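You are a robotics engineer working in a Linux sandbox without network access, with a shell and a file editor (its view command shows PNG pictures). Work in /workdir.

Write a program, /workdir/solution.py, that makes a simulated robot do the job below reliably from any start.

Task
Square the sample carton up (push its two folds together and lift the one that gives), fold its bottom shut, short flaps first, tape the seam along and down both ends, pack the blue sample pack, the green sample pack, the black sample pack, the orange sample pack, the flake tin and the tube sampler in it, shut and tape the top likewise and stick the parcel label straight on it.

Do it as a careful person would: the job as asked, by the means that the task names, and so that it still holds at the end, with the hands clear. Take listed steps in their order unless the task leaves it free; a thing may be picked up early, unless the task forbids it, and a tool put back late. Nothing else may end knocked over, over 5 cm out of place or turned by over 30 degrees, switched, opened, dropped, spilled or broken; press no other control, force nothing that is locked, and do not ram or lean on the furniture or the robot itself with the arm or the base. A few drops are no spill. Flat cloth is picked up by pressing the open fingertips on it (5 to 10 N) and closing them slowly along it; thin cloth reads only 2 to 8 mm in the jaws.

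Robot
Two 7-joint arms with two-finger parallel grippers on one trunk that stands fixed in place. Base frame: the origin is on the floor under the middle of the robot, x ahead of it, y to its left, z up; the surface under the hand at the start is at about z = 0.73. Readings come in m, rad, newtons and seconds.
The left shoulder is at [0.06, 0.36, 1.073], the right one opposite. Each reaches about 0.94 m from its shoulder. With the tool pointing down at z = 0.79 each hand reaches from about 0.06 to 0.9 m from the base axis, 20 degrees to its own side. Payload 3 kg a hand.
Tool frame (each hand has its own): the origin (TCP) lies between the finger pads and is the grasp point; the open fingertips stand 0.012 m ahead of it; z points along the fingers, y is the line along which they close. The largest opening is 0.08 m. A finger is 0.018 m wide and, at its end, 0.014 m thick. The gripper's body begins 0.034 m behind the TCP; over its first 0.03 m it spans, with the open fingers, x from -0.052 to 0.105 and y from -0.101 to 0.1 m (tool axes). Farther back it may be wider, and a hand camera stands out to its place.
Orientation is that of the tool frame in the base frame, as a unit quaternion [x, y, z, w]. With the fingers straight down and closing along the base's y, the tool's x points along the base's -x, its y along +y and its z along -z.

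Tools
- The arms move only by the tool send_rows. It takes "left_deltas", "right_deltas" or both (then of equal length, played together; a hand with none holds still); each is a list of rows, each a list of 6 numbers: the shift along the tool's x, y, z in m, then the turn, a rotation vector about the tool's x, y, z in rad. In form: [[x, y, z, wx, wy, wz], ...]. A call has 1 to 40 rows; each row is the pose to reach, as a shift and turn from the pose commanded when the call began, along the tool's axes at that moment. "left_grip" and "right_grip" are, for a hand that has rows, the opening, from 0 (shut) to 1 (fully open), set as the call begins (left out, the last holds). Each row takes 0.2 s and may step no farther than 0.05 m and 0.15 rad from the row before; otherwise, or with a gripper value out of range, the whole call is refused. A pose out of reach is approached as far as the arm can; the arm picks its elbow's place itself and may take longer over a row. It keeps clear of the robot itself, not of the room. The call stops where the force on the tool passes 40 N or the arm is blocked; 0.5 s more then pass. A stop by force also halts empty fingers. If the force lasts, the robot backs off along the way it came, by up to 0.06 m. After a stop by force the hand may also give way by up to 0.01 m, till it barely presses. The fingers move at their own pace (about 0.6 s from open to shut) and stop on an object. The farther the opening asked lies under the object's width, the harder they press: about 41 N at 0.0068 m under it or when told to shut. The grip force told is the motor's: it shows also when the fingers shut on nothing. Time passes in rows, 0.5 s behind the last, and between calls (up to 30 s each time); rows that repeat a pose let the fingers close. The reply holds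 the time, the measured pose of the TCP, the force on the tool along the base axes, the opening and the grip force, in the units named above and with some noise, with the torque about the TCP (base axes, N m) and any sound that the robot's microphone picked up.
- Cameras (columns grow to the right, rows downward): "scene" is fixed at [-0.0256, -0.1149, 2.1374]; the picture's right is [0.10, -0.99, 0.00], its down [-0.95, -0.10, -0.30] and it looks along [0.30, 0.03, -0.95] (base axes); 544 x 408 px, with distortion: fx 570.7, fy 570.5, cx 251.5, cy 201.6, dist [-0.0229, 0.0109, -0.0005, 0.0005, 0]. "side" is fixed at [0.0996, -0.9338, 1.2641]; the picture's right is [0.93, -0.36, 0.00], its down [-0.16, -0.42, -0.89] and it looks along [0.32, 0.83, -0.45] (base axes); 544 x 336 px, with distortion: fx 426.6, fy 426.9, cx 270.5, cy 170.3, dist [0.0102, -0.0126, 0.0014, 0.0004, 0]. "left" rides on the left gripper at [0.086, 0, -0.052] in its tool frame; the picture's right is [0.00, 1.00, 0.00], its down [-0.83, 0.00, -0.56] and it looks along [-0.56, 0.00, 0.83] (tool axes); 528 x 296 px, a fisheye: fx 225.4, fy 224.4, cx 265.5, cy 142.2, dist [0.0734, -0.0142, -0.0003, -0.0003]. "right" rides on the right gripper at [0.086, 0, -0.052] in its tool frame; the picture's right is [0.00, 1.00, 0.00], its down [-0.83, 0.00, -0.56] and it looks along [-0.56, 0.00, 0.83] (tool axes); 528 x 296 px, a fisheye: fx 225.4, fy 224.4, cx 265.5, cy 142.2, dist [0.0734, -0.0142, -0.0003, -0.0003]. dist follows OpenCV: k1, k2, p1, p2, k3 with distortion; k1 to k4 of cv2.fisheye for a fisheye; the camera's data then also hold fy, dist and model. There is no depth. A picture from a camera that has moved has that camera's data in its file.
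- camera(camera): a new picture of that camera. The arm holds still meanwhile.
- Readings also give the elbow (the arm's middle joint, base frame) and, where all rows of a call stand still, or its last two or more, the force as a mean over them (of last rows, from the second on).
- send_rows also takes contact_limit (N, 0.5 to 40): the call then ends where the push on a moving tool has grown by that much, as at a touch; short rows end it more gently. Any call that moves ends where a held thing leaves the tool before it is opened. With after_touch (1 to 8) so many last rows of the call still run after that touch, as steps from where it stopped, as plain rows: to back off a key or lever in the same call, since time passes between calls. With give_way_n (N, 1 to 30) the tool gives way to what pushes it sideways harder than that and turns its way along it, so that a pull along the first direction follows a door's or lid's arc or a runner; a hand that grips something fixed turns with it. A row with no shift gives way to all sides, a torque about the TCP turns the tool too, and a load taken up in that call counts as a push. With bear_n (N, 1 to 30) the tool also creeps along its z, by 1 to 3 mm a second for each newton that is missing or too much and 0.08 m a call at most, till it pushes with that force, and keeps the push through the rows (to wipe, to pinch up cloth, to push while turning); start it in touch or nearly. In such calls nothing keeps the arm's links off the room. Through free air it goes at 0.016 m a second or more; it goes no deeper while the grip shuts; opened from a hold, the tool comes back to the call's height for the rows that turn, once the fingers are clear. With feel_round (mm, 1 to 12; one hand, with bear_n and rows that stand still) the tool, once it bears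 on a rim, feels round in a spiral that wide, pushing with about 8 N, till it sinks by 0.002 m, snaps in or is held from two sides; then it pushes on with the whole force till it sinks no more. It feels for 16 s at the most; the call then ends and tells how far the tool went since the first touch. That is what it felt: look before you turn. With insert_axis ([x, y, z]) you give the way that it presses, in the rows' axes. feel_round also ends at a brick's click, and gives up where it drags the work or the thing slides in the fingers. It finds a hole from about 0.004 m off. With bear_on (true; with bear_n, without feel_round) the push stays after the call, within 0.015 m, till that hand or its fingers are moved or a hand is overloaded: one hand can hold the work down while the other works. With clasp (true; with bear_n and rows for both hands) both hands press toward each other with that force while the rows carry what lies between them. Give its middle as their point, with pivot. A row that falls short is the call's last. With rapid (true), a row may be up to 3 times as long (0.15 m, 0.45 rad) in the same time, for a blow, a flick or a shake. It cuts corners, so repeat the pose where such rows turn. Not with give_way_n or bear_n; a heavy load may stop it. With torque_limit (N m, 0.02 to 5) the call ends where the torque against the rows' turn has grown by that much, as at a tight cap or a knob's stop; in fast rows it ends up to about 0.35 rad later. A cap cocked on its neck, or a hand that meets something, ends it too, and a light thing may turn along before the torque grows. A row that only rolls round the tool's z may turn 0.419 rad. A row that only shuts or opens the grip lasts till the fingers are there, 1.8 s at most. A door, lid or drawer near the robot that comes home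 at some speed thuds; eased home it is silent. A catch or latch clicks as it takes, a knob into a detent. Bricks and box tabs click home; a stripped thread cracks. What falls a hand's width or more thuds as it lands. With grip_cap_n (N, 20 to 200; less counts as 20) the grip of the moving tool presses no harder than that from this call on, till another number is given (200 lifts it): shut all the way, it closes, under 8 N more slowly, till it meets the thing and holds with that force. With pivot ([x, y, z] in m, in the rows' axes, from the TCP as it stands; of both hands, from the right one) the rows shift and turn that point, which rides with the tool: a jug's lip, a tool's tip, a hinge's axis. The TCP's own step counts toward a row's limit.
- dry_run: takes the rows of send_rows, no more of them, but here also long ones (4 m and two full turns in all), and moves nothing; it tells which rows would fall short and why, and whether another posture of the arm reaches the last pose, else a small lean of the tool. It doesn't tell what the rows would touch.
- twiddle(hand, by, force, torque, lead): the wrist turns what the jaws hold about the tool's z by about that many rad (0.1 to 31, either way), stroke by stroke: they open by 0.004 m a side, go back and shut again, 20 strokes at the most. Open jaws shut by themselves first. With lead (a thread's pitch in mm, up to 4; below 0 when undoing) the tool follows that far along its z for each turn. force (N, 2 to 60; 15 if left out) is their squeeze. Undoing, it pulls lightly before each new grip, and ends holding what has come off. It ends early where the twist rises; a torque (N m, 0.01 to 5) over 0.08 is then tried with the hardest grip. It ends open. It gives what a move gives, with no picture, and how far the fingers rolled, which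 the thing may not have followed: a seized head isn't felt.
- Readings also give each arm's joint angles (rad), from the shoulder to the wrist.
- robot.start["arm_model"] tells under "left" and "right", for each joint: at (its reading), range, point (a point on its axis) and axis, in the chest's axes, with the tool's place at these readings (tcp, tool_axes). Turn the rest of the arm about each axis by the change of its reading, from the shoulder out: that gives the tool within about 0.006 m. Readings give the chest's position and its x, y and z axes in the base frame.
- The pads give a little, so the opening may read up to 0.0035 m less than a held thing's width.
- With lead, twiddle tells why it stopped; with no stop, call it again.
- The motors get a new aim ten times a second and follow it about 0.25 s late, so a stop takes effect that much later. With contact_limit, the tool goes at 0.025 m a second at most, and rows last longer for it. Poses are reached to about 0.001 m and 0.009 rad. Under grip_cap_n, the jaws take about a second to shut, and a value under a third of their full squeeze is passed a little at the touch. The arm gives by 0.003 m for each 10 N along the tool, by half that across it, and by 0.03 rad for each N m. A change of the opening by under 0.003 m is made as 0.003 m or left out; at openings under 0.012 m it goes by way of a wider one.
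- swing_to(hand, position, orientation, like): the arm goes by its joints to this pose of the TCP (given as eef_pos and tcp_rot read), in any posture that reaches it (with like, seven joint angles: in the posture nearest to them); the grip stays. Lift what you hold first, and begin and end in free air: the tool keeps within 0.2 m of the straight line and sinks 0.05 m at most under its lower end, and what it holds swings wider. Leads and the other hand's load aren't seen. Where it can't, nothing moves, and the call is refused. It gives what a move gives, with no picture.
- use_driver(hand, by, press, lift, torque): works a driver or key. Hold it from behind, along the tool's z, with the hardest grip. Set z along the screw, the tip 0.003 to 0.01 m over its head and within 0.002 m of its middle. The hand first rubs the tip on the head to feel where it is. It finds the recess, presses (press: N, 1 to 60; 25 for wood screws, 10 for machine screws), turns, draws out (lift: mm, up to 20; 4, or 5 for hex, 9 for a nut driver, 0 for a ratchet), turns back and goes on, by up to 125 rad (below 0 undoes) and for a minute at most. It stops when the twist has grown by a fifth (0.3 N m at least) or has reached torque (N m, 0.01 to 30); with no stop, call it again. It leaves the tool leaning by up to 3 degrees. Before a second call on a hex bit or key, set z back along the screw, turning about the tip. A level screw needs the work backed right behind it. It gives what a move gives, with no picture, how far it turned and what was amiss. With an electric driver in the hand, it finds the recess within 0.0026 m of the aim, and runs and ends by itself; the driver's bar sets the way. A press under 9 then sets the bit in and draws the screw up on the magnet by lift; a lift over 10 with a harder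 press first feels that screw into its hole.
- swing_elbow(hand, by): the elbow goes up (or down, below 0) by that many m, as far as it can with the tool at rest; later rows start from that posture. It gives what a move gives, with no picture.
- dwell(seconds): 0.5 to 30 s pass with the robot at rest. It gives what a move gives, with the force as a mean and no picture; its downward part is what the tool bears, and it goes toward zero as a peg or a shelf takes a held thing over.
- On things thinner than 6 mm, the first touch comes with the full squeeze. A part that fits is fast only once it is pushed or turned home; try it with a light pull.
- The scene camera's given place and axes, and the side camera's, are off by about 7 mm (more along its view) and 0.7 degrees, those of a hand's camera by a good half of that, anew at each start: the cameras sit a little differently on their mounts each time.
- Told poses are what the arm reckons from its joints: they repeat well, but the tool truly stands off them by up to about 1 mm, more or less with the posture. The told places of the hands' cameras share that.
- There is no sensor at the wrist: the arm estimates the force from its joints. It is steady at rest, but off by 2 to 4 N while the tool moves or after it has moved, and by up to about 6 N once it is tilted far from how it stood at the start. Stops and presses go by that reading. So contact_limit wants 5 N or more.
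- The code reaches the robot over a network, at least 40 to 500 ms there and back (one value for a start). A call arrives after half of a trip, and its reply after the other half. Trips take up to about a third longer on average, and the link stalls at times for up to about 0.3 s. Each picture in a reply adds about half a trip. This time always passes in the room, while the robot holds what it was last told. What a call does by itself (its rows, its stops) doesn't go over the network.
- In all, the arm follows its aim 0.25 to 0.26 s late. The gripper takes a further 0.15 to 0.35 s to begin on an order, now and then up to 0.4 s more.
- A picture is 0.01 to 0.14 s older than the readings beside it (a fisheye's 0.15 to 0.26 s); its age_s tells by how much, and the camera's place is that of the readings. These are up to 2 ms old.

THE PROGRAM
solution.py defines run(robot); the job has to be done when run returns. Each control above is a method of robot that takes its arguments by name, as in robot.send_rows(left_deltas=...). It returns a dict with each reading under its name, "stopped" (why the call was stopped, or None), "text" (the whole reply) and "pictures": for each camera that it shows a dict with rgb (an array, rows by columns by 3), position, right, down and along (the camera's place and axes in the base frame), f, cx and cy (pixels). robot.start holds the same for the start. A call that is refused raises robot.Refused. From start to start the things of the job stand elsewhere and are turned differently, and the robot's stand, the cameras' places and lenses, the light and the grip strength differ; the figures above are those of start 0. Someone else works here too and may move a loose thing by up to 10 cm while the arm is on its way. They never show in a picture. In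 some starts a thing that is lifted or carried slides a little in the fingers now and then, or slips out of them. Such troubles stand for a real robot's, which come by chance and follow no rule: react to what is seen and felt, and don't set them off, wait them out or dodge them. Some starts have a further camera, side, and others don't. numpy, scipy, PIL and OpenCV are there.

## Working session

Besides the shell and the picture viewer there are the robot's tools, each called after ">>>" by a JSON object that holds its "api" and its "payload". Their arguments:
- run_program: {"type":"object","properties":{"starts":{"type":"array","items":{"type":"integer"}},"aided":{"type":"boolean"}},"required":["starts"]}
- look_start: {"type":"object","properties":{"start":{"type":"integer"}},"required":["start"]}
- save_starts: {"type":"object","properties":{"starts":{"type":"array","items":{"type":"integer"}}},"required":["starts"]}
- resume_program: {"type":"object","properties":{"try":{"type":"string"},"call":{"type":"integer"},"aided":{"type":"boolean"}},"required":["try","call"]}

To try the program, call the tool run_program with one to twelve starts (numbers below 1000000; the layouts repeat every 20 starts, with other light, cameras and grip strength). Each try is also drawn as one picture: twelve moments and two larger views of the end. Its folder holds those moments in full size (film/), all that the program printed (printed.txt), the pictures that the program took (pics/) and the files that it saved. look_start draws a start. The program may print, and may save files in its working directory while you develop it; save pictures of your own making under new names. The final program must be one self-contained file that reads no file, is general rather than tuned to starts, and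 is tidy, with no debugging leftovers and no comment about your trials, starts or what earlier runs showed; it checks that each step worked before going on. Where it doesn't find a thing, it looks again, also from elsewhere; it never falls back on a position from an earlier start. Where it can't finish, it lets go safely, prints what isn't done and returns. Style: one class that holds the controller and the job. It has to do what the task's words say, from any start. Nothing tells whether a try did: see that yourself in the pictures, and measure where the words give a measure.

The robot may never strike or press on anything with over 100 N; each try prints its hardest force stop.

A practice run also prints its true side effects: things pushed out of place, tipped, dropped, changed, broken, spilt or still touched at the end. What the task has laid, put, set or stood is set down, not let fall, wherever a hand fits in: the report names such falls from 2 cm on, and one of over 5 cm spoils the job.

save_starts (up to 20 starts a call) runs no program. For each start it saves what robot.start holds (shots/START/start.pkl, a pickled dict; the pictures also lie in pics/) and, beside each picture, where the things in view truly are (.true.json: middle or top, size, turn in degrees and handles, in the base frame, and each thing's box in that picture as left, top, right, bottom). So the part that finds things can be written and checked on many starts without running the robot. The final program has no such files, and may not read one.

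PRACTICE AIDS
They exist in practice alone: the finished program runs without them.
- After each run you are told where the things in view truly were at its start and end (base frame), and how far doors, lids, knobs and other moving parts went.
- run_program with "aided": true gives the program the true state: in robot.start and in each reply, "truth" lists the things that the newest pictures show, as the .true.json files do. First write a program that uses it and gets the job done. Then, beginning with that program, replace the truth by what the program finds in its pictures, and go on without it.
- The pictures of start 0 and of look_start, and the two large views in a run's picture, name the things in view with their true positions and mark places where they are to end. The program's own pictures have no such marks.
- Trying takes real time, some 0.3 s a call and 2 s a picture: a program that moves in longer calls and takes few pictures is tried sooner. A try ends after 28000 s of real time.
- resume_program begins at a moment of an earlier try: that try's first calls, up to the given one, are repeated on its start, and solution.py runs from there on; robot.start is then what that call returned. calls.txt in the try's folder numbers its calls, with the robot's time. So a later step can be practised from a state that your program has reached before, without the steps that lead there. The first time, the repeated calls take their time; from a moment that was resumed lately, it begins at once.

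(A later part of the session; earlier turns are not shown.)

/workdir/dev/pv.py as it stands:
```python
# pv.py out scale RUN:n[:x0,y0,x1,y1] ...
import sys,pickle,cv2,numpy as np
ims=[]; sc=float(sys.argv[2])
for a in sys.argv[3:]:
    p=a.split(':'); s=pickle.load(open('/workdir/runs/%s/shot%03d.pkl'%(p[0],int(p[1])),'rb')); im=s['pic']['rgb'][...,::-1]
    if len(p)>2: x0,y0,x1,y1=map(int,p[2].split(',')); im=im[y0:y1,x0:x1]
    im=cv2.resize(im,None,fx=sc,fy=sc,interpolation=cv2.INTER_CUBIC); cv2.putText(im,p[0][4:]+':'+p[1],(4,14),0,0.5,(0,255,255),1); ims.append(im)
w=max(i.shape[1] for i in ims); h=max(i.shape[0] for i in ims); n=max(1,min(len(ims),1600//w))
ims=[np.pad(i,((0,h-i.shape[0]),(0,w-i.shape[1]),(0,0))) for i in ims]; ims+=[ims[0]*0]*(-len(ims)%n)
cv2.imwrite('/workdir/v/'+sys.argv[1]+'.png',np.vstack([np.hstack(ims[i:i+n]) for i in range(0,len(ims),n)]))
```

```bash
cd /workdir && cat src/p4b_tape.py
```

```text
    # ------------------------------------------------------------------ taping

    def see_gun(self):
        """Look at the tape gun from over its handle, and from farther off if it is not there. Gives its place."""
        for _ in range(4):
            known = self.places['gun']
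            self.approach({'right': raised('right', gun_grip(known), 0.13, 0.05)}, 0.048)
            place = self.find_gun([self.picture('right')], known, 0.13)
            if place is None:
                place = self.find_gun(self.look({'right': gun_grip(known)[0]}, (180, 150, 210), 0, 0.45), known, 0.35)
            if place is not None:
                self.places['gun'] = place
                self.mark_gun()
                if np.linalg.norm(gun_grip(place)[0] - gun_grip(known)[0]) < 0.015:
                    return place
        raise RuntimeError('the tape gun was not found')

    def close_on_gun(self, way):
        self.move({'right': way[:1]}, step=0.015, rest=1)
        if self.move({'right': way[1:]}, step=0.005, contact_limit=8) or abs(self.squeeze('right', 0) - 0.022) > 0.004:
            raise RuntimeError('the tape gun was not caught')

    def best_for_gun(self, places):
        """The first of the places where the hand fits over the gun's handle, or else the roomiest."""
        def clears_feeder(place):
            at, axes = gun_grip(place)
            return (distances(at + HAND_BALLS[:, :3] @ axes.T, self.things['feeder']) - HAND_BALLS[:, 3])[3:].min() > 0.002

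        del self.things['gun']
        best, = self.rank(lambda place: {'right': gun_taking(place)}, zip([*filter(clears_feeder, places)] or places), 0.4, -9)[0]
        self.mark_gun()
        return best

    def draw_gun(self, place, goal):
        """Draw the tape gun over the table by the top of its handle."""
        way = self.begin(lambda pitch: {'right': [gun_nip(spot, pitch, height) for spot, height in ((place, 0.035), (place, 0), (goal, 0), (goal, 0.05))]},
                         zip((0, 20)), enough=0.3)['right']
        self.close_on_gun(way[:2])
        self.move({'right': way[2:3]}, step=0.005, turn=0.04, rest=1)
        self.places['gun'] = goal
        self.squeeze('right', 0.048)
        self.move({'right': way[3:]})

    def take_gun(self):
        """Take the tape gun by its handle and lift it. Its home is where it lay, or as near to that as the hand fits in."""
        place = self.see_gun()
        if self.off_gun(self.carton) < -0.03 and not self.gun_out:
            raise RuntimeError('the tape gun lies too near the carton')
        if np.linalg.norm(place[:2] - self.places.get('gun home', 0 * X)[:2]) > 0.02 and not self.gun_out:
            self.places['gun home'] = self.best_for_gun(place + GUN_SHIFTS)
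        if self.best_for_gun([place, self.places['gun home']]) is not place:
            self.draw_gun(place, self.places['gun home'])
            place = self.see_gun()
        self.close_on_gun(gun_taking(place))
        self.held['right'], self.gun_out = 'gun', True
        del self.things['gun']
        self.move({'right': raised('right', gun_grip(place), 0.05)}, step=0.01)
        self.move({'right': raised('right', gun_grip(place), 0.1, 0.2, 0.35)}, step=0.03)

    def see_droop(self):
        """In a weak grip the gun's nose sinks. Its handle then comes nearer to the camera and looks wider."""
        view, (place, axes) = self.picture('right'), self.pose('right')
        lines = place + np.array([[[back, aside, 0] for aside in np.arange(-0.05, 0.05, 0.0005)] for back in (0.045, 0.06)]) @ axes.T
        width = 0.0005 * self.sample(self.red(view), self.project(view, lines)).sum(1).min()
        if width < 0.015:
            del self.held['right']
            raise RuntimeError('the tape gun is not in the hand')
        self.note('droop', width, 31 * (1 - 0.027 / width))
        self.seat = carried(SEAT, GRIP, spin(Y, -31 * (1 - 0.027 / width)), 0) if width > 0.03 else SEAT

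    def put_gun_back(self):
        """Lay the tape gun at its home, unless it is there. If it has slipped out of the hand, fetch it first."""
        if not self.gun_out:
            return
        if 'right' not in self.held:
            self.take_gun()
        way = raised('right', gun_grip(self.places['gun home']), 0.35, 0.2, 0.1, 0.03, 0.005, -0.002)
        self.approach({'right': way[:3]})
        self.move({'right': way[1:4]}, step=0.02, rest=2)
        self.move({'right': way[4:]}, step=0.0016, contact_limit=7)
        self.release('right', 0.048)
        self.shift('right', heading(self.places['gun home'][2]) * -0.005)
        self.shift('right', Z * 0.045)
        self.places['gun'], self.gun_out = self.places['gun home'], False
        self.mark_gun()

    def lean_on(self, plan, holds):
        """The left hand goes over the carton, to come down in one of the ways that leave room for the gun. Gives the low pose."""
        return self.begin(lambda *hold: {'left': plan(*hold)['left'][:2]}, self.rank(plan, holds), 0.078)['left'][1]

    def hold_shut(self, low, angles):
        """The left fingers follow the long flaps down through these angles: fingers that slid on them would drag the carton."""
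        for angle in np.radians(angles):
            width = WIDTH - 2 * (0.068 * np.sin(angle) - CARD * np.cos(angle))
            self.move({'left': [shifted(low, Z * (0.068 * np.cos(angle) - 0.002))]}, width, 0.015)
        self.bear('left', 22)

    def see_seam(self):
        """Tell from the left hand's picture, as it holds the flaps shut, just where the seam runs."""
        views = [self.picture('left')]
        self.expect(slice(4, 8), 90)
        rim, along, across = self.carton_axes()
        ends, part = np.array(list(product(np.arange(-0.015, 0.0151, 0.0005), repeat=2))), np.linspace(0, 1, 45)[:, None]
        lines = rim + Z * CARD + along * (part - 0.5) * 0.21 + across * (ends @ np.c_[1 - part, part].T)[..., None]
        light = self.values_at(views, lambda view: view['light'] - cv2.blur(view['light'], (9, 9)), lines)[0].mean(1)
        near, far = ends[light.argmin()]
        self.note('seam', self.carton, near, far, light.min())
        if light.min() < -0.06:
            self.carton[:3] += (*across[:2] * (near + far) / 2, np.degrees((far - near) / 0.21))
        self.note('seam', self.carton)

    def stand_back(self, away):
        self.move({'left': leaving(self.aim['left'], away)})
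        self.park('left')

    def roll(self, points, step=0.006, leg=None, sound='rip'):
        """Take the gun through points of its stroke. A leg of the taping counts as done once its sound is heard."""
        rim, along, _ = self.carton_axes()
        self.sounds = ''
        self.move({'right': stroke(rim, along, points, self.seat)}, step=step, turn=0.04)
        if sound in self.sounds:
            self.untaped.discard(leg)
        return sound in self.sounds

    def feel_roller(self):
        """Touch a flap beside the seam with the roller, to learn how far it stands out of the hand."""
        rim, along, across = self.carton_axes()
        high, low = stroke(rim - across * 0.045, along, [(0.095, 0.034, 80), (0.095, -0.006, 80)], self.seat)
        self.move({'right': [shifted(high, Z * 0.03), high]}, step=0.02, rest=3)
        free = self.force('right')[2]
        if not self.move({'right': [low]}, step=0.002, contact_limit=6):
            raise RuntimeError('the roller did not meet the carton')
        height = self.pose('right')[0][2] - low[0][2] - 0.006 + (self.force('right')[2] - free) * 0.00005
        self.note('roller', height - CARD - 0.0125)
        self.seat = shifted(self.seat, X * (CARD + 0.0125 - height))
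        self.roll([(0.12, 0.04, 85), (0.155, 0.03, 88)], 0.02)

    def roll_on_wall(self, points, leg):
        """Come up to an end wall, press on it and roll along it. Till the tape is heard to run, go again a little deeper."""
        for deeper in (0, 0.004, 0.004):
            if deeper:
                self.roll([(points[0][0], *points[-1][1:])])
                self.carton[:2] -= heading(self.carton[2])[:2] * np.sign(points[0][0]) * deeper
            self.roll(points[:1], 0.012)
            self.roll(points[1:2], 0.004)
            self.roll(points[2:], 0.006, leg)
            if leg not in self.untaped:
                return

    def turn_round(self):
        """Slide the carton round by half a turn, so that its near end becomes the far one."""
        def has_room(goal):
            return min(self.clearance(placed(FOOTPRINT, place)).min() for place in slide_places(self.carton, goal)[1:]) > 0.012

        def build(goal, hold, flip):
            return work_plan(self.carton[RIM], slide_places(self.carton, goal), hold, flip)

        for _ in range(7):
            if self.face_carton():
                return
            goals = filter(has_room, self.carton[:3] + CARTON_SHIFTS + Z * 45)
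            self.work(TOP_HOLDS, goal=self.rank(build, product(goals, TOP_HOLDS, (0, 180)), 0.4)[0][0])
        raise RuntimeError('the carton did not turn round')

    def slide_for_taping(self):
        """Slide the carton to where the gun's stroke is within reach. Gives the gun's pitch at the near end.

        There the wall pries the gun out of the jaws: the weaker they are, the flatter it is held, as far as there is room.
        """
        def margin(place):
            return min(self.off_gun(place), 0.001 * (56 - place[2]))

        flattest = np.interp(self.strength, (22, 25, 29), (17, 24, 38)) if 'near end' in self.untaped else 38
        for pitch in (*np.arange(flattest, 35, 7), 38):
            stages = partial(taping_stages, self.carton[RIM], pitch)
            with suppress(OutOfReach):
                self.choose_place(partial(self.rate_places, stages, laden=True), self.carton[:3], margin, most=-0.1)
                break
        self.note('pitch', flattest, pitch)
        self.slide_for(stages, TOP_HOLDS, margin, True)
        return pitch

    def tape_seam(self):
        """Run the tape up the far end, along the seam and down the near end while the left hand steadies the carton."""
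        if self.untaped - {'cut'} == {'near end'}:
            self.turn_round()
        pitch = self.slide_for_taping()
        self.take_gun()
        rim, along, across = self.carton_axes()
        self.approach(whole_stroke(rim, along, pitch))
        self.see_droop()
        low = self.lean_on(partial(far_end_plan, rim, along), FAR_END_HOLDS)
        self.confirm_carton(['left'])
        self.hold_shut(low, range(40, 90, 8))
        self.see_seam()
        self.feel_roller()
        self.roll_on_wall(FAR_END[1:4], 'far end')
        self.roll(FAR_END[4:7], 0.003)
        self.roll(FAR_END[7:])
        self.stand_back(across - along * 0.7)
        self.roll(SEAM, 0.006, 'seam')
        self.hold_shut(self.lean_on(partial(near_end_plan, *self.carton_axes()[:2], pitch), NEAR_END_HOLDS), (60, 88))
        self.roll(NEAR_EDGE, 0.003)
        self.roll_on_wall(near_end(pitch), 'near end')
        for point in CUT:
            if self.roll([point], 0.006, 'cut', 'snap'):
                break
        for point, step in zip(GUN_AWAY, (0.01, 0.025)):
            self.roll([point], step, 'cut', 'snap')
        self.stand_back(across)
        self.put_gun_back()
        self.see_carton()

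    def sees_tape(self):
        """Whether the last views show the tape along the seam: where it does not gleam, it is less blue than the card."""
        rim, along, across = self.carton_axes()
        grid = rim + Z * CARD + along * np.linspace(-0.1, 0.1, 21)[:, None, None] + across * vec(-0.05, -0.01, 0.01, 0.05)[:, None]
        tints = [self.sample(view['hue'][..., 1], self.project(view, grid)) @ (0.5, -0.5, -0.5, 0.5) for view in self.views]
        self.note('tape', np.max(tints, 0).round(2))
        return np.percentile(np.max(tints, 0), 70) > 0.15

    def is_taped(self):
        return not self.untaped and self.sees_tape()

    # ------------------------------------------------------------------ turning over

    def turn_over(self):
        """Slide the carton round till its long walls face the hands, clasp it between them and roll it over."""
        self.slide_for(turning_stages, TOP_HOLDS, lambda place: 31 - abs(place[2]))
        foot, _, across = axes_at(self.carton, 0)
        plan, clasp = turn_over_plan(foot, across * np.sign(across[1])), dict(bear_n=10, clasp=True)
        self.approach(plan, 0.056)
        self.confirm_carton(HANDS)
        self.move(portion(plan, 1, 3), step=0.02)
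        self.move(portion(plan, 3, 4), step=0.004, rest=10, **clasp)
        self.carry(portion(plan, 3, 5), step=0.006, **clasp)
        self.carry(portion(plan, 4, -3), step=0.015, turn=0.08, **clasp)
        self.move(portion(plan, -3, -2), step=0.005, rest=1, **clasp)
        self.move(portion(plan, -2, -1), step=0.01)
        self.move(portion(plan, -1))
        self.see_carton()
        if not self.sees_tape():
            self.carton[4:] = 0, 0, 0, 0, LOW_RIM
            self.untaped = set(LEGS)
```

```bash
cd /workdir && cat src/p4c_pack.py src/p6_run.py; cat dev/build.py; cat dev/ed.py
```

```text
    # ------------------------------------------------------------------ packing

    def see_goods(self, index):
        """Look for the goods that are still to be packed: on the board, and the next one also toward the carton."""
        self.goods = {}
        for attempt in range(6):
            around, distance = self.places['board'] - Y * 0.07 * attempt, 0.33 + 0.02 * attempt
            views = self.look({'left': vec(*around[:2], TABLE)}, (110, 145, 180), -30, distance)
            for item in GOODS[index:index + 1] if attempt else GOODS[index:][::-1]:
                self.goods[item[0]] = self.find_goods(views, item, around, 0.75 * distance)
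            if self.goods[GOODS[index][0]] is not None:
                return
        self.stowed.add(GOODS[index][0])
        raise RuntimeError(f'the {GOODS[index][0]} was not found outside the carton')

    def finger_rooms(self, index):
        """For each shift of one of the goods: how far it and the fingers beside it would stay from the others and the board."""
        name, (length, width, _), *_ = GOODS[index]
        x, y, yaw, level = self.goods[name]
        outline = [*product(np.linspace(-0.44, 0.44, 7) * length, (-0.38 * width, 0.38 * width), [0]),
                   *product((-0.012, 0.012), np.linspace(-1, 1, 9) * (width / 2 + 0.023), [0])]
        blocks = [level_block(*self.goods[other], size) for other, size, *_ in GOODS[index + 1:] if self.goods[other] is not None]
        points = vec(x, y, level + 0.008) + outline @ spin(Z, -yaw) + GOODS_SHIFTS[:, None]
        return distances(points, np.array([*blocks, level_block(*self.places['board'], TABLE, BOARD)])).min(1)

    def draw_goods(self, hand, top, shift):
        """Press lightly on the top of one of the goods and draw it aside."""
        self.move({hand: [shifted(top, Z * 0.018)]}, 0.014, 0.03, rest=2)
        self.move({hand: [top]}, step=0.002, contact_limit=5)
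        self.shift(hand, Z * -0.0012)
        self.shift(hand, shift, step=0.004, rest=1)
        self.shift(hand, Z * 0.06, step=0.02)

    def grip_gently(self, hand, width, press):
        """The goods crush in a full grip, or when the jaws meet them at speed: close on them in small steps."""
        for spare in (0.0064, 0.0032, 0):
            self.squeeze(hand, width - press + spare)
        return self.reading[hand + '_grip_force'] > 1.5

    def take_goods(self, index):
        """Look at one of the goods from over it, take it and lift it."""
        def grip(hand, turn, *heights):
            x, y, yaw, level = self.goods[name]
            return {hand: raised(hand, gripping(vec(x, y, level + size[2] - BITE), heading(yaw + turn)), *heights)}

        name, size, *_, press = item = GOODS[index]
        for _ in range(7):
            if self.goods.get(name) is None:
                self.see_goods(index)
            known = self.goods[name]
            turns = sorted((0, 180), key=lambda turn: abs(wrap(known[2] + turn - 135)))
            hand, turn = self.rank(lambda *variant: grip(*variant, 0.13, 0, 0.22), product(HANDS, turns), 0.3)[0]
            self.approach(grip(hand, turn, 0.13, 0, 0.22), 0.08)
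            place = self.goods[name] = self.find_goods([self.picture(hand)], item, known, 0.12)
            if place is None:
                continue
            place[2] = known[2] + wrap(place[2] - known[2], 180)
            if np.linalg.norm(place[:2] - known[:2]) > 0.025 or abs(place[2] - known[2]) > 15:
                continue
            rooms = self.finger_rooms(index)
            if rooms[0] < 0.001:
                shift = GOODS_SHIFTS[np.minimum(rooms, 0.005).argmax()]
                self.draw_goods(hand, *grip(hand, turn, BITE)[hand], shift)
                place[:2] += shift[:2]
                continue
            way, self.goods[name] = grip(hand, turn, 0.032, 0, 0.022, 0.1, 0.22)[hand], None
            self.move({hand: way[:1]}, size[1] + 0.018, 0.03, rest=1)
            self.move({hand: way[1:2]}, step=0.005, contact_limit=8)
            if self.aim[hand][0][2] < way[1][0][2] + 0.006 and self.grip_gently(hand, size[1], press):
                self.held[hand], self.way_back = name, way[:0:-1]
                self.stowed.discard(name)
                self.move({hand: way[2:3]}, step=0.008)
                self.move({hand: way[3:]}, step=0.03)
                return
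            self.squeeze(hand, size[1] + 0.018)
            self.move({hand: way[2:4]})
        raise RuntimeError(f'the {name} could not be taken')

    def over_stack(self, index):
        """Bring a hand over a stack and make sure of the carton's place. Gives that hand and its way down."""
        def build(hand, side):
            return {hand: packing_way(self.carton, index, side)}

        sides = sorted((1, -1), key=lambda side: -side * heading(self.carton[2])[0])
        hand, side = self.rank(build, product(self.held or HANDS, sides), 0.3)[0]
        self.approach(build(hand, side))
        self.carton = self.former = self.confirm_carton([hand])
        return hand, build(hand, side)[hand]

    def pack(self, index):
        """Put one of the goods on its stack, at a place where the flaps do not hang over the other goods."""
        if not self.held:
            self.slide_for(packing_stages, OPEN_HOLDS, self.off_goods)
            self.take_goods(index)
        hand, way = self.over_stack(index)
        self.move({hand: way[1:2]}, step=0.03, rest=1)
        self.move({hand: way[2:]}, step=0.005, contact_limit=7)
        self.note('short', self.pose(hand)[0] - way[-1][0])
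        self.stowed.add(self.held[hand])
        self.release(hand, GOODS[index][1][1] + 0.013)
        self.move({hand: way[2::-1]}, step=0.025)

    def is_packed(self, index):
        """Look into the carton for one of the goods."""
        if self.held:
            return False
        self.over_stack(index)
        return self.find_goods(self.views, GOODS[index], self.carton, 0.075, TABLE + 2 * CARD + PACK[2] * (index // 2)) is not None

    # ------------------------------------------------------------------ labelling

    def choose_roll(self):
        """How far the hand that pinches the label is rolled, for its wrist to stay within reach."""
        self.wrist_roll, = self.rank(partial(label_pinch, self.places['label']), zip(LABEL_ROLLS), 0.4)[0]
        return self.wrist_roll

    def take_label(self):
        """Look at the label on its feeder, pinch its free end and peel it off."""
        for attempt in range(3):
            around = vec(*self.places['label'][:2], TABLE + FEEDER)
            place = self.find_label(self.look({'right': around}, (270, 225, 180), -25, 0.22 + 0.08 * attempt), around, 0.12)
            if place is not None:
                break
        else:
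            raise RuntimeError('the label was not found')
        self.places['label'] = place
        plan = label_pinch(place, self.choose_roll())
        self.approach(plan, 0.04)
        self.move(portion(plan, 1, 2), step=0.02, rest=1)
        self.move(portion(plan, 2, 3), step=0.008, rest=1)
        self.move(portion(plan, 3, 4), step=0.005, rest=1)
        self.squeeze('right', 0)
        self.move(portion(plan, 4), step=0.008)
        if self.find_label([self.picture('right')], place, 0.03) is not None:
            raise RuntimeError('the label was not caught')
        self.held['right'], self.way_back = 'label', plan['right'][:2:-1]

    def lay_label(self):
        """Set the label's hanging end on the carton's top beside the seam, and lay the rest down after it."""
        if not self.held:
            self.slide_for(partial(label_stages, self.choose_roll()), TOP_HOLDS)
            self.take_label()
        self.see_carton()
        plan = self.begin(partial(label_arc, self.carton, self.wrist_roll), LAYS)
        self.confirm_carton(['right'])
        self.move(portion(plan, 1, 2), step=0.02, rest=5)
        self.move(portion(plan, 2, 3), step=0.005, rest=2)
        self.move(portion(plan, 3, -1), step=0.008)
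        self.move(portion(plan, -1), step=0.002, contact_limit=6)
        self.release('right', 0.014)
        self.shift('right', self.aim['right'][1][:, 2] * -0.07, step=0.006)
        self.see_carton()

    def label_on_carton(self):
        """Place and turn of the label in the last views of the carton, or None."""
        return self.find_label(self.views, self.carton, 0.09, LOW_RIM + CARD, self.carton[2])

    def press_label(self):
        """Press the label down from end to end with the fingertips."""
        def build(hand, turn):
            ways = [pressing(vec(x, y, TABLE + LOW_RIM + CARD) + heading(yaw) * ahead, heading(yaw + turn), 0, 1) for ahead in (0.04, 0, -0.04)]
            return {hand: [ways[0][0]] + [way[1] for way in ways]}

        place = self.label_on_carton()
        if place is None:
            raise RuntimeError('the label was not found on the carton')
        x, y, yaw = place
        (hand, way), = self.begin(build, product(HANDS[::-1], (180, 0)), 0.035).items()
        for pose in way[1:]:
            self.move({hand: [shifted(pose, Z * 0.03), pose]}, step=0.02)
            self.bear(hand, 8)
            self.shift(hand, Z * 0.035, step=0.01)
        self.see_carton()

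    def is_labelled(self):
        place = self.label_on_carton()
        return place is not None and abs(wrap(place[2] - self.carton[2], 180)) < 6

    # ------------------------------------------------------------------ the job

    def steps(self):
        """Each step of the job: its name, how it is done, and how to tell that it worked."""
        def flaps_between(flaps, low, high):
            return lambda: low < self.carton[flaps].min() and self.carton[flaps].max() < high

        return [
            ('finding the things', self.survey, lambda: self.carton is not None),
            ('squaring the carton up', self.square_up, lambda: self.carton[CORNER] > 75),
            ('standing it up', self.stand_up, lambda: len(self.carton) > RIM),
            ('spreading the long bottom flaps', self.spread_long_flaps, flaps_between(LONG, -135, -25)),
            ('folding the short bottom flaps', self.fold_short_flaps, flaps_between(SHORT, 45, 135)),
            ('folding the long bottom flaps', self.fold_long_flaps, flaps_between(LONG, 25, 135)),
            ('taping the bottom', self.tape_seam, self.is_taped),
            ('turning the carton over', self.turn_over, lambda: self.carton[RIM] < WALL + FLAP / 2),
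            ('spreading the long top flaps', self.spread_long_flaps, flaps_between(LONG, -135, -25)),
            ('spreading the short top flaps', self.spread_short_flaps, flaps_between(SHORT, -135, -25)),
            *((f'packing the {name}', partial(self.pack, index), partial(self.is_packed, index)) for index, (name, *_) in enumerate(GOODS)),
            ('shutting the top', self.fold_top, flaps_between(LONG, 25, 135)),
            ('taping the top', self.tape_seam, self.is_taped),
            ('laying the label on', self.lay_label, lambda: self.label_on_carton() is not None),
            ('pressing the label down straight', self.press_label, self.is_labelled)]

    def back_off(self):
        """Bring the hands clear, one after the other lest they lift the carton, and put the gun back. An idle hand opens."""
        self.aim = {hand: self.pose(hand) for hand in HANDS}
        for hand, pose in list(self.aim.items()):
            away = unit((pose[0] - self.aim[OTHER[hand]][0]) * (1, 1, 0)) * 0.008 - pose[1][:, 2] * 0.015
            with suppress(*self.troubles):
                self.move({hand: raised(hand, shifted(pose, away), 0, 0.06)}, None if hand in self.held else min(self.opening(hand) + 0.015, 0.08), 0.01)
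        for action in (*[self.put_gun_back] * 3, *(partial(self.park, hand) for hand in HANDS)):
            with suppress(*self.troubles):
                action()

    def let_go(self):
        """Set down what a hand still holds where it was taken."""
        for hand in [hand for hand, thing in self.held.items() if thing != 'gun']:
            self.move(portion(self.approach({hand: self.way_back}), 1), step=0.005, contact_limit=7)
            self.release(hand, min(self.opening(hand) + 0.015, 0.08))

    def attempt(self, name, step, worked):
        """Do a step till it has worked. After a trouble, back off and look at the carton anew."""
        for _ in range(4):
            troubled = False
            try:
                if 'gun' in self.held.values():
                    self.put_gun_back()
                step()
            except self.troubles as trouble:
                print(f'Trouble in {name}: {trouble}')
                self.note('TROUBLE', name, trouble)
                troubled = True
                self.back_off()
            with suppress(*self.troubles):
                if troubled and self.carton is not None:
                    self.see_carton()
                if worked():
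                    return True
        return False

    def run(self):
        steps = self.steps()
        while steps and self.attempt(*steps[0]):
            del steps[0]
        with suppress(*self.troubles):
            self.let_go()
        self.back_off()
        print('Not done: ' + ', '.join(name for name, *_ in steps) if steps else 'The parcel is packed, taped and labelled.')
#!/usr/bin/env python3
# build.py [-r TRY CALL] step step ...   (no steps: final program)
import sys,os,base64,py_compile
a=sys.argv[1:]; state=None
if a and a[0]=='-r':
    state=base64.b64encode(open('/workdir/runs/%s/state%03d.pkl'%(a[1],int(a[2])),'rb').read()).decode(); a=a[3:]
a=['job;'+'\n'+open(x[1:]).read() if x[0]=='@' else x for x in a]
src=''.join(open('/workdir/src/'+f).read() for f in sorted(os.listdir('/workdir/src')) if f.endswith('.py'))
if not a:
    import re
    src=re.sub(r'(?m)^ *self\.note\(.*\n','',src).replace('\n    def note(self, *items):\n        pass\n','')
    open('/workdir/solution.py','w').write(src+'\n\ndef run(robot):\n    Packer(robot).run()\n'); py_compile.compile('/workdir/solution.py',doraise=True); sys.exit()
src+=open('/workdir/dev/harness.py').read()+'\n\nMAXFAIL = '+os.environ.get('MF','3')+'\nSTEPS = %r\nSTATE = %r\n'%([s if '(' in s or s.startswith('job') else s+'()' for s in a],state)
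open('/workdir/solution.py','w').write(src); py_compile.compile('/workdir/solution.py',doraise=True)
def sub(f,a,b,n=1):
    f='/workdir/src/'+f+('' if f.endswith('.py') else '.py'); s=open(f).read(); assert s.count(a)>=1,(f,a); open(f,'w').write(s.replace(a,b) if n==0 else s.replace(a,b,n))
def cut(f,a,b,new):
    f='/workdir/src/'+f+('' if f.endswith('.py') else '.py'); s=open(f).read(); i=s.index(a); j=s.index(b,i+1) if b else len(s); open(f,'w').write(s[:i]+new+s[j:])
```

```bash
cd /workdir && cp -r src dev/src_c21 && ls runs/084_start118 | tail -40 | head -60; python3 dev/pv.py a 1.2 084_start118:169 084_start118:171; cat dev/harness.py
```

```text
shot762.pkl
shot764.pkl
shot766.pkl
shot768.pkl
shot770.pkl
shot772.pkl
shot774.pkl
shot776.pkl
shot778.pkl
shot780.pkl
shot782.pkl
shot784.pkl
shot786.pkl
shot788.pkl
shot790.pkl
shot792.pkl
shot794.pkl
shot796.pkl
shot798.pkl
shot802.pkl
shot803.pkl
solution.py
state009.pkl
state043.pkl
state056.pkl
state067.pkl
state080.pkl
state094.pkl
state219.pkl
state316.pkl
state327.pkl
state349.pkl
state370.pkl
state394.pkl
state411.pkl
state428.pkl
state445.pkl
state463.pkl
state496.pkl
state803.pkl


import base64, os, sys, pickle, time, traceback
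np.set_printoptions(precision=4, suppress=True, linewidth=220)


class Dev(Packer):
    count = 0
    tries = 2

    def attempt(self, name, step, worked):
        def checked():
            ok = worked()
            if not ok:
                self.note('NOT WORKED', name); Dev.misses = getattr(Dev, 'misses', 0) + 1
                if Dev.misses > MAXFAIL: raise SystemExit('too many misses')
            return ok
        return Packer.attempt(self, name, step, checked)

    def back_off(self):
        Dev.fails = getattr(Dev, 'fails', 0) + 1
        if Dev.fails > MAXFAIL: raise SystemExit('too many troubles')
        Packer.back_off(self)

    split = 0

    def move(self, plan, grip=None, step=0.045, turn=0.14, rest=0, **options):
        if not self.split or options or step > 0.0085:
            return Packer.move(self, plan, grip, step, turn, rest, **options)
        rows = filled({hand: [self.aim[hand], *way] + [way[-1]] * rest for hand, way in plan.items()}, step, turn)
        for first in range(0, len(rows[next(iter(plan))]), self.split):
            Packer.move(self, portion(rows, first, first + self.split), grip, step * 1.01, turn * 1.01)

    def note(self, *items):
        with open('log.txt', 'a') as f:
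            print(*[round(float(i), 3) if isinstance(i, (float, np.floating)) else i for i in items], file=f)

    def call(self, control, **a):
        before = {h: (self.joints(h), self.aim[h]) for h in HANDS}
        try:
            reply = Packer.call(self, control, **a)
        except self.robot.Refused as e:
            self.note('   REFUSED', control, e)
            raise
        self.count += 1
        if control == 'send_rows' and not reply['stopped']:
            for h in HANDS:
                if len(a.get(h + '_deltas', [])) > 3: pickle.dump((h, *before[h], a[h + '_deltas'], self.joints(h)), open('ik.pkl', 'ab'))
        f, names = sys._getframe(1), []
        while f and f.f_code.co_name not in ('run', 'attempt') and len(names) < 3:
            if f.f_code.co_name not in ('move', 'shift', '<listcomp>'): names.append(f.f_code.co_name)
            f = f.f_back
        odd = [l for l in reply.get('text', '').split('\n') if l and not l.startswith(('t:', 'left_', 'right_', 'chest', 'taken', 'right joints', 'left joints', 'truth', 'stops so far'))]
        hands = [h for h in HANDS if h + '_deltas' in a or a.get('hand') == h or abs(self.force(h)).max() > 8]
        self.note('#%d %.0fs %s %s' % (self.count, self.reading['t'], '<'.join(names), a.get('camera', '')),
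                  *['%s p%s F%s o%.4f' % (h[0], self.pose(h)[0].round(4), self.force(h).round(1), self.opening(h)) + (' g%.0f M%s' % (self.reading[h + '_grip_force'], (vec(*self.reading[h + '_moment']) @ self.pose(h)[1]).round(2)) if self.held.get(h) == 'gun' else '') for h in hands], ' / '.join(odd)[:260])
        if control == 'camera':
            self.shots = getattr(self, 'shots', []) + [dict(n=self.count, name=a['camera'], pic=reply['pictures'][a['camera']], opening={h: self.opening(h) for h in HANDS},
                                                            truth=reply.get('truth'), mount=dict(self.mount), hue=dict(self.table_hue))]
            pickle.dump(self.shots[-1], open('shot%03d.pkl' % self.count, 'wb')); self.shots = []
        T = {t['name']: t for t in reply.get('truth') or []}
        old = getattr(self, 'ang', None); old = old if isinstance(old, dict) else {}
        ang = {''.join(w[0].upper() if w in ('bottom', 'top') else w[0] for w in n.split()[2:4]): round(t['now']) for n, t in sorted(T.items()) if 'now' in t and 'carton' in n}
        if 'sample carton' in T: ang['c'] = '%s,%s,%s' % (T['sample carton']['centre'], T['sample carton']['yaw'], T['sample carton']['tilt'])
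        if 'sample carton inside' in T: ang['in'] = T['sample carton inside']['top']
        for n, t in T.items():
            if 'gun' in n and self.held.get('right') == 'gun' and control == 'camera': ang['gun'] = '%s,%s,%s,inhand%s' % (t['centre'], t['yaw'], t['tilt'], ((vec(*t['handles'][0]) - self.pose('right')[0]) @ self.pose('right')[1]).round(4))
        for t in reply.get('truth') or []:
            if t['name'] in ('sample pack', 'flake tin', 'tube sampler') and self.goods and (names[:1] == ['squeeze'] or names[:1] == ['bear']):
                rim, al, ac = self.carton_axes(); d = vec(*t['centre']) - rim
                if np.hypot(*d[:2]) < 0.14: ang['%s%d%+d' % (t['name'][-4:], round((d[2] + 0.086) / 0.023), np.sign(d @ al))] = '%.3f,%.3f,%.3f,y%.0f,t%d' % (d @ al, d @ ac, t['centre'][2], wrap(t['yaw'] - self.carton[2], 180), t['tilt'])
            if t['name'] == 'parcel label' and t['centre'][1] > -0.45: ang['label'] = '%s,%s,%s' % (t['centre'], t['yaw'], t['tilt'])
        new = {k: v for k, v in ang.items() if old.get(k) != v and k != 'bw'}
        if new: self.note('      T', *['%s=%s' % (k, str(v).replace(' ', '')) for k, v in new.items()])
        self.ang = {**old, **ang}
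        return reply


def run(robot):
    job = Dev(robot) if STATE is None else Dev.__new__(Dev)
    if STATE is not None:
        job.__dict__.update(pickle.loads(base64.b64decode(STATE)))
        job.robot = robot
        d = job.__dict__
        if 'standing' in d:
            d['carton'] = d['former'] = np.r_[d.pop('standing'), d['rim_height']]; d.pop('radii', None)
        if abs(robot.start['t'] - job.reading['t']) > 3:
            job.reading.update(robot.start); job.aim = {h: job.pose(h) for h in HANDS}
        job.troubles = (RuntimeError, robot.Refused)
        for k, v in dict(goods={}, held={}, untaped=set(LEGS), sounds='', views=None, alarmed=False, strength=22, gun_out=False, stowed=set()).items(): d.setdefault(k, v)
    def save():
        state = {k: v for k, v in job.__dict__.items() if k not in ('robot', 'troubles', 'views')}
        state['reading'] = {k: v for k, v in job.reading.items() if k not in ('pictures', 'truth')}
        pickle.dump(state, open('state%03d.pkl' % job.count, 'wb'))

    todo = []
    for name in STEPS:
        if name[0].isdigit():
            a, _, b = name.rstrip('()').partition('-'); todo += list(range(int(a), int(b or a) + 1))
        else: todo.append(name)
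    for name in todo:
        t0 = time.process_time(); ok = True
        title = '%d %s' % (name, job.steps()[name][0]) if isinstance(name, int) else name[:40].replace('\n', ' ')
        job.note('==== ' + title)
        try:
            if isinstance(name, int): ok = job.attempt(*job.steps()[name])
            else: exec(name if name.startswith('job') else 'job.' + name, dict(globals(), job=job))
        except BaseException:
            e = sys.exc_info(); print('CRASH', repr(e[1]), [(f.name, f.lineno) for f in traceback.extract_tb(e[2])][1:]); job.note('FAILED', repr(e[1])); ok = False
        save()
        job.note('==== end', title, ok, 'call', job.count, 'cpu', time.process_time() - t0)
        if not ok: print('FAILED', title, 'call', job.count); break
    else: print('done: call', job.count, 't=%.0f' % job.reading['t'])
```

View /workdir/v/a.png

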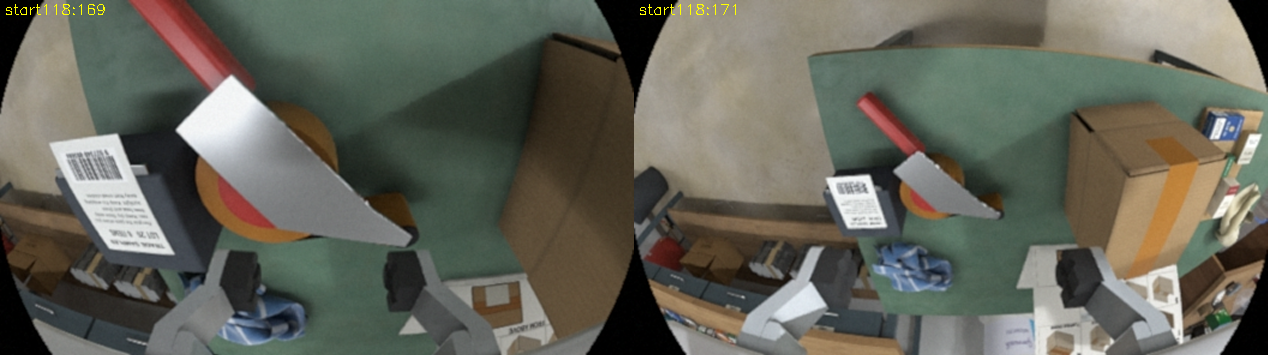

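```bash
cd /workdir && sed -n '/^#15[0-9] /,/^#175 /p' runs/084_start118/log.txt | cut -c1-260 | head -50; tail -30 runs/084_start118/printed.txt | cut -c1-300
```

```text
#150 314s hold_shut<tape_seam  l p[0.6323 0.0916 0.9631] F[ 0.8 -1.8  0.7] o0.0452 
#151 316s hold_shut<tape_seam  l p[0.6325 0.0912 0.9309] F[ 1.3 -0.7  1.7] o0.0243 
#152 319s bear<hold_shut<tape_seam  l p[0.6328 0.0907 0.9286] F[-2.7 -1.5 20. ] o0.0241 
      T c=[0.556,0.119,0.861],-170.0,90 in=[0.57,0.039,0.906]
#153 323s roll<tape_seam  l p[0.6331 0.0903 0.9287] F[-3.  -1.  22.4] o0.0241 r p[0.3348 0.0011 1.0565] F[ 2.1 -2.3 -1.6] o0.0219 g34 M[ 0.3  -0.19  0.09] heard: rip
      T in=[0.57,0.038,0.906]
#154 324s roll<roll_on_wall<tape_seam  l p[0.633  0.0903 0.9287] F[-2.8 -1.3 22.5] o0.0241 r p[0.3305 0.0008 1.0438] F[ 3.1 -1.5 -1.9] o0.0219 g34 M[ 0.62 -0.14  0.22] 
#155 325s roll<roll_on_wall<tape_seam  l p[0.6343 0.0908 0.9287] F[ 0.3 -1.9 21.8] o0.0241 r p[0.343  0.0033 1.0487] F[-3.9 -2.6 -2.4] o0.0222 g34 M[ 0.37 -0.2   0.93] heard: rip
      T c=[0.557,0.119,0.862],-170.0,90 in=[0.572,0.039,0.907]
#156 328s roll<roll_on_wall<tape_seam  l p[0.634  0.0909 0.9286] F[-1.  -0.4 23. ] o0.0241 r p[0.3357 0.0022 0.9946] F[-3.9 -3.5 -0.8] o0.0226 g33 M[ 0.61 -0.2   1.  ] heard: rip
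      T in=[0.572,0.039,0.906]
#157 329s roll<tape_seam  l p[0.6336 0.0907 0.9284] F[-2.1 -1.2 22. ] o0.0241 r p[0.3334 0.0009 0.9924] F[ 0.6 -1.9 -2.1] o0.0226 g34 M[ 0.67 -0.09  0.51] 
      T c=[0.557,0.119,0.861],-170.0,90 in=[0.571,0.038,0.906]
#158 330s roll<tape_seam  l p[0.6338 0.0906 0.9284] F[-0.9 -1.7 21.7] o0.0241 r p[0.3558 0.0052 1.0091] F[-2.9 -2.4 -2.5] o0.0226 g34 M[ 0.32 -0.13  0.52] heard: snap
      T c=[0.557,0.119,0.862],-170.0,90
#159 331s roll<tape_seam  l p[0.6335 0.0905 0.9284] F[-1.4 -2.1 21.1] o0.0241 r p[0.3317 0.0012 1.0126] F[ 3.2 -2.2 -1.8] o0.0219 g34 M[ 0.5  -0.18  0.06] 
      T c=[0.557,0.119,0.861],-170.0,90
#160 334s roll<tape_seam  l p[0.6336 0.0905 0.9284] F[-2.2 -1.4 21.2] o0.0241 r p[0.3459 0.0033 1.1727] F[ 2.5 -1.7 -2.5] o0.0219 g34 M[ 0.22 -0.29  0.07] 
#161 336s stand_back<tape_seam  l p[0.633  0.2902 1.0691] F[ 0.2 -2.6 -0.2] o0.0243 
      T c=[0.556,0.12,0.861],-170.0,90 in=[0.571,0.039,0.906]
#162 339s glide<park<stand_back  l p[0.4212 0.4998 1.0915] F[ 1.8 -2.   0.4] o0.0243 
elbow [[-0.044 -0.522  0.504  2.679  1.899  1.527  0.339]] [[ 0.3177 -0.4562  0.1859  2.6688  1.8237  1.3696  0.2998]]
#163 340s lift_elbows<glide<approach  r p[0.3461 0.0034 1.1723] F[ 1.  -1.9 -1.1] o0.0219 g34 M[ 0.42 -0.33  0.1 ] 
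elbow [ 0.262 -0.463  0.236  2.67   1.833  1.391  0.304]
#164 344s glide<approach<put_gun_back  r p[ 0.5718 -0.2495  1.1073] F[ 0.4  1.4 -0.6] o0.0000 g26 M[ 0.21 -0.21 -0.01] heard: thud / stopped in row 14 (right hand): the held thing left the tool; the commanded pose is now the measured one
TROUBLE taping the bottom stopped in row 14 (right hand): the held thing left the tool; the commanded pose is now the measured one
#165 346s back_off<back_off  l p[0.4195 0.5078 1.1671] F[ 0.9 -2.7 -0.6] o0.0393 
#166 348s back_off<back_off  r p[ 0.5729 -0.2574  1.1823] F[ 1.2 -0.1 -1.6] o0.0150 
#167 349s glide<park<approach  l p[0.4198 0.5    1.1001] F[-0.2 -1.3  1.9] o0.0393 
#168 352s glide<approach<see_gun  r p[ 0.5666 -0.2502  0.887 ] F[ 0.4 -0.9  0.2] o0.0481 
      T bT=1
#169 352s picture<see_gun<take_gun right 
gun [ 0.614  -0.3108 -5.8546] 0.276 0.048
rank (180,) [1. 1. 1.]
#170 354s glide<approach<begin  r p[ 0.4008 -0.2499  1.0768] F[ 2.3  0.2 -1.6] o0.0800 
#171 354s picture<look<see_gun right 
gun [ 0.4865 -0.3169 33.4023] 0.451 0.098
#172 356s glide<approach<see_gun  r p[ 0.5653 -0.2495  0.8862] F[ 0.3 -1.2 -1.3] o0.0481 
#173 356s picture<see_gun<take_gun right 
gun [ 0.6116 -0.3163  2.6632] 0.269 0.06
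rank (180,) [1. 1. 1.]
#174 359s glide<approach<begin  r p[ 0.4    -0.2512  1.0769] F[ 0.6  0.4 -1.6] o0.0800 
#175 359s picture<look<see_gun right 
Trouble in taping the bottom: stopped in row 14 (right hand): the held thing left the tool; the commanded pose is now the measured one
Trouble in turning the carton over: the carton has been moved
Trouble in taping the top: the tape gun was not found
Trouble in taping the top: the tape gun was not found
Trouble in taping the top: the tape gun was not found
Trouble in taping the top: the tape gun was not found
FAILED 17 taping the top call 803
```

```bash
cd /workdir && grep -n -B7 -A8 "TROUBLE laying" runs/084_start103/log.txt | head -24 | cut -c1-330; grep -h -B3 -A1 "TROUBLE squaring" runs/084_start{117,105,114,113,104}/log.txt | grep -v "^      T" | cut -c1-250 | head -50; head -5 runs/084_start118/calls.txt
```

```text
830-rank (0,) [0.3967 1.     0.9565 0.6697]
831-#445 943s glide<approach<take_label  r p[ 0.4435 -0.5179  0.8946] F[ 0.6 -1.7 -1. ] o0.0398 
832-#446 944s take_label<lay_label  r p[ 0.4399 -0.4694  0.8413] F[ 0.6 -1.6 -0.1] o0.0398 
833-#447 946s take_label<lay_label  r p[ 0.4604 -0.4677  0.8121] F[ 0.2 -1.3  0.4] o0.0398 
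834-#448 948s take_label<lay_label  r p[ 0.4649 -0.4673  0.8324] F[-0.4 -0.9 -0.1] o0.0398 
835-#449 949s squeeze<take_label<lay_label  r p[ 0.4628 -0.4676  0.8365] F[ 1.1 -2.3 -0.1] o0.0003 stopped in row 1 (right hand): the force on the tool passed its limit at 40 N (the readings are from after the stop); the commanded pose is now the measured one
836-      T pack0+1=0.053,0.003,0.749,y2,t0 pack0-1=-0.040,0.000,0.749,y1,t0 pack1+1=0.053,0.001,0.772,y1,t0 pack1-1=-0.042,0.001,0.772,y1,t0  tin2+1=0.042,0.002,0.795,y-0,t0 pler2-1=-0.040,0.003,0.800,y1,t0
837:TROUBLE laying the label on stopped in row 1 (right hand): the force on the tool passed its limit at 40 N (the readings are from after the stop); the commanded pose is now the measured one
838-#450 952s back_off<back_off  l p[0.418  0.5075 1.1767] F[-0.6 -0.4  0.8] o0.0801 
839-#451 954s back_off<back_off  r p[ 0.4741 -0.4851  0.9091] F[ 0.4 -0.2 -0.8] o0.0151 
840-#452 955s glide<park<back_off  l p[0.4192 0.4999 1.0998] F[-1.8 -1.1  1.8] o0.0801 
841-#453 957s glide<rise<park  r p[ 0.4736 -0.4851  1.0792] F[-0.3 -0.7 -0.4] o0.0151 
842-#454 960s glide<park<back_off  r p[ 0.4198 -0.4996  1.0997] F[ 1.7 -0.4 -0.5] o0.0151 
843-rank (120,) [ 1.      1.      1.     -1.4969]
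844-#455 964s glide<approach<begin  l p[0.4405 0.1035 1.049 ] F[-0.4 -0.3  1.5] o0.0801 r p[ 0.4396 -0.1175  1.0456] F[-0.4 -0.8  0.1] o0.0801 
845-      T label=[0.468,-0.142,0.988],89.0,88
--
866-label [ 0.4196 -0.4496 52.6438] 0.181 0.405
867-rank (270,) [1. 1. 1.]
868-#464 978s glide<approach<begin  r p[ 0.5026 -0.4619  1.0968] F[-0.7 -1.7 -0.1] o0.0801 
869-      T label=[0.464,-0.444,1.043],-89.0,89
870-#465 978s picture<look<take_label right 
871-      T label=[0.463,-0.444,1.043],-89.0,89
872-label [ 0.4338 -0.535  16.2159] 0.204 0.203
#37 68s overbend<square_up  l p[0.5902 0.0814 0.9039] F[-1.9 -1.5  5.9] o0.0638 stopped in row 3 (left hand): the force on the tool passed its limit at 42 N (the readings are from after the stop); the commanded pose is now the measured one
TROUBLE squaring the carton up stopped in row 3 (left hand): the force on the tool passed its limit at 42 N (the readings are from after the stop); the commanded pose is now the measured one
#38 71s back_off<back_off  l p[0.5856 0.0931 0.9761] F[-0.1 -0.8 -0.9] o0.0790 
--
#63 122s overbend<square_up  l p[0.6062 0.0489 0.9069] F[-2.2 -1.3  6.9] o0.0638 stopped in row 2 (left hand): the force on the tool passed its limit at 42 N (the readings are from after the stop); the commanded pose is now the measured one
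TROUBLE squaring the carton up stopped in row 2 (left hand): the force on the tool passed its limit at 42 N (the readings are from after the stop); the commanded pose is now the measured one
#64 124s back_off<back_off  l p[0.6012 0.0608 0.9777] F[-0.9  0.3  0.6] o0.0790 
--
#91 177s overbend<square_up  l p[0.6192 0.02   0.9065] F[-1.3  0.2  5.6] o0.0640 stopped in row 2 (left hand): the force on the tool passed its limit at 42 N (the readings are from after the stop); the commanded pose is now the measured one
TROUBLE squaring the carton up stopped in row 2 (left hand): the force on the tool passed its limit at 42 N (the readings are from after the stop); the commanded pose is now the measured one
#92 180s back_off<back_off  l p[0.6148 0.0321 0.9778] F[-1.1 -2.1 -0.6] o0.0790 
--
carton [  0.4239  -0.0459 266.2089   1.9996] 0.881
#24 47s square_up  l p[0.4314 0.0813 0.7676] F[0.6 2.  0.5] o0.0641 r p[ 0.4084 -0.3321  0.7716] F[-0.6 -0.1 -0.1] o0.0000 
#25 49s square_up  l p[0.4313 0.0818 0.7462] F[-0.5  1.   0.2] o0.0641 r p[ 0.4092 -0.3323  0.7519] F[-0.9  1.2  0.5] o0.0000 stopped in row 4 (right hand): the force on the tool changed by as much as was asked; the commanded pose now lies on the row
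TROUBLE squaring the carton up something lies beside a fold
#26 52s back_off<back_off  l p[0.4319 0.0919 0.8212] F[-0.7  0.9 -0.6] o0.0790 
--
carton [  0.4303   0.0493 269.8907   2.0001] 0.711
#13 14s square_up  l p[0.4303 0.1789 0.7674] F[ 0.5  0.9 -0.1] o0.0640 r p[ 0.426  -0.2381  0.7716] F[-0.1 -2.1  1.1] o0.0000 
#14 16s square_up  l p[0.4299 0.1785 0.7536] F[1.7 0.1 0.2] o0.0640 r p[ 0.4259 -0.2383  0.7569] F[-1.6 -0.9 -0.5] o0.0000 stopped in row 4 (left hand): the force on the tool changed by as much as was asked; the commanded pose now lies on the row's l
TROUBLE squaring the carton up something lies beside a fold
#15 18s back_off<back_off  l p[0.4299 0.188  0.8283] F[ 0.4 -0.4 -0.5] o0.0792 
--
#41 64s square_up  l p[0.4695 0.1544 0.7434] F[1.6 2.6 0.8] o0.0640 r p[ 0.336  -0.2305  0.7484] F[-1.7 -4.9 -0.4] o0.0000 stopped in row 2 (left hand): the force on the tool passed its limit at 40 N (the readings are from after the stop); the comman
TROUBLE squaring the carton up stopped in row 2 (left hand): the force on the tool passed its limit at 40 N (the readings are from after the stop); the commanded pose is now the measured one
#42 66s back_off<back_off  l p[0.4724 0.1636 0.8177] F[ 0.8 -0.6 -0.3] o0.0792 
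--
#19 39s square_up  l p[0.4658 0.2491 0.7572] F[-0.1 -0.5  2.5] o0.0639 stopped in row 2 (right hand): the force on the tool passed its limit at 40 N (the readings are from after the stop); the commanded pose is now the measured one
TROUBLE squaring the carton up stopped in row 2 (right hand): the force on the tool passed its limit at 40 N (the readings are from after the stop); the commanded pose is now the measured one
#20 42s back_off<back_off  l p[0.4649 0.2578 0.8321] F[ 0.5  1.1 -0.6] o0.0789 
1 2.3 s send_rows
2 2.4 s camera
3 2.5 s camera
4 4.9 s send_rows
5 5.0 s camera
```

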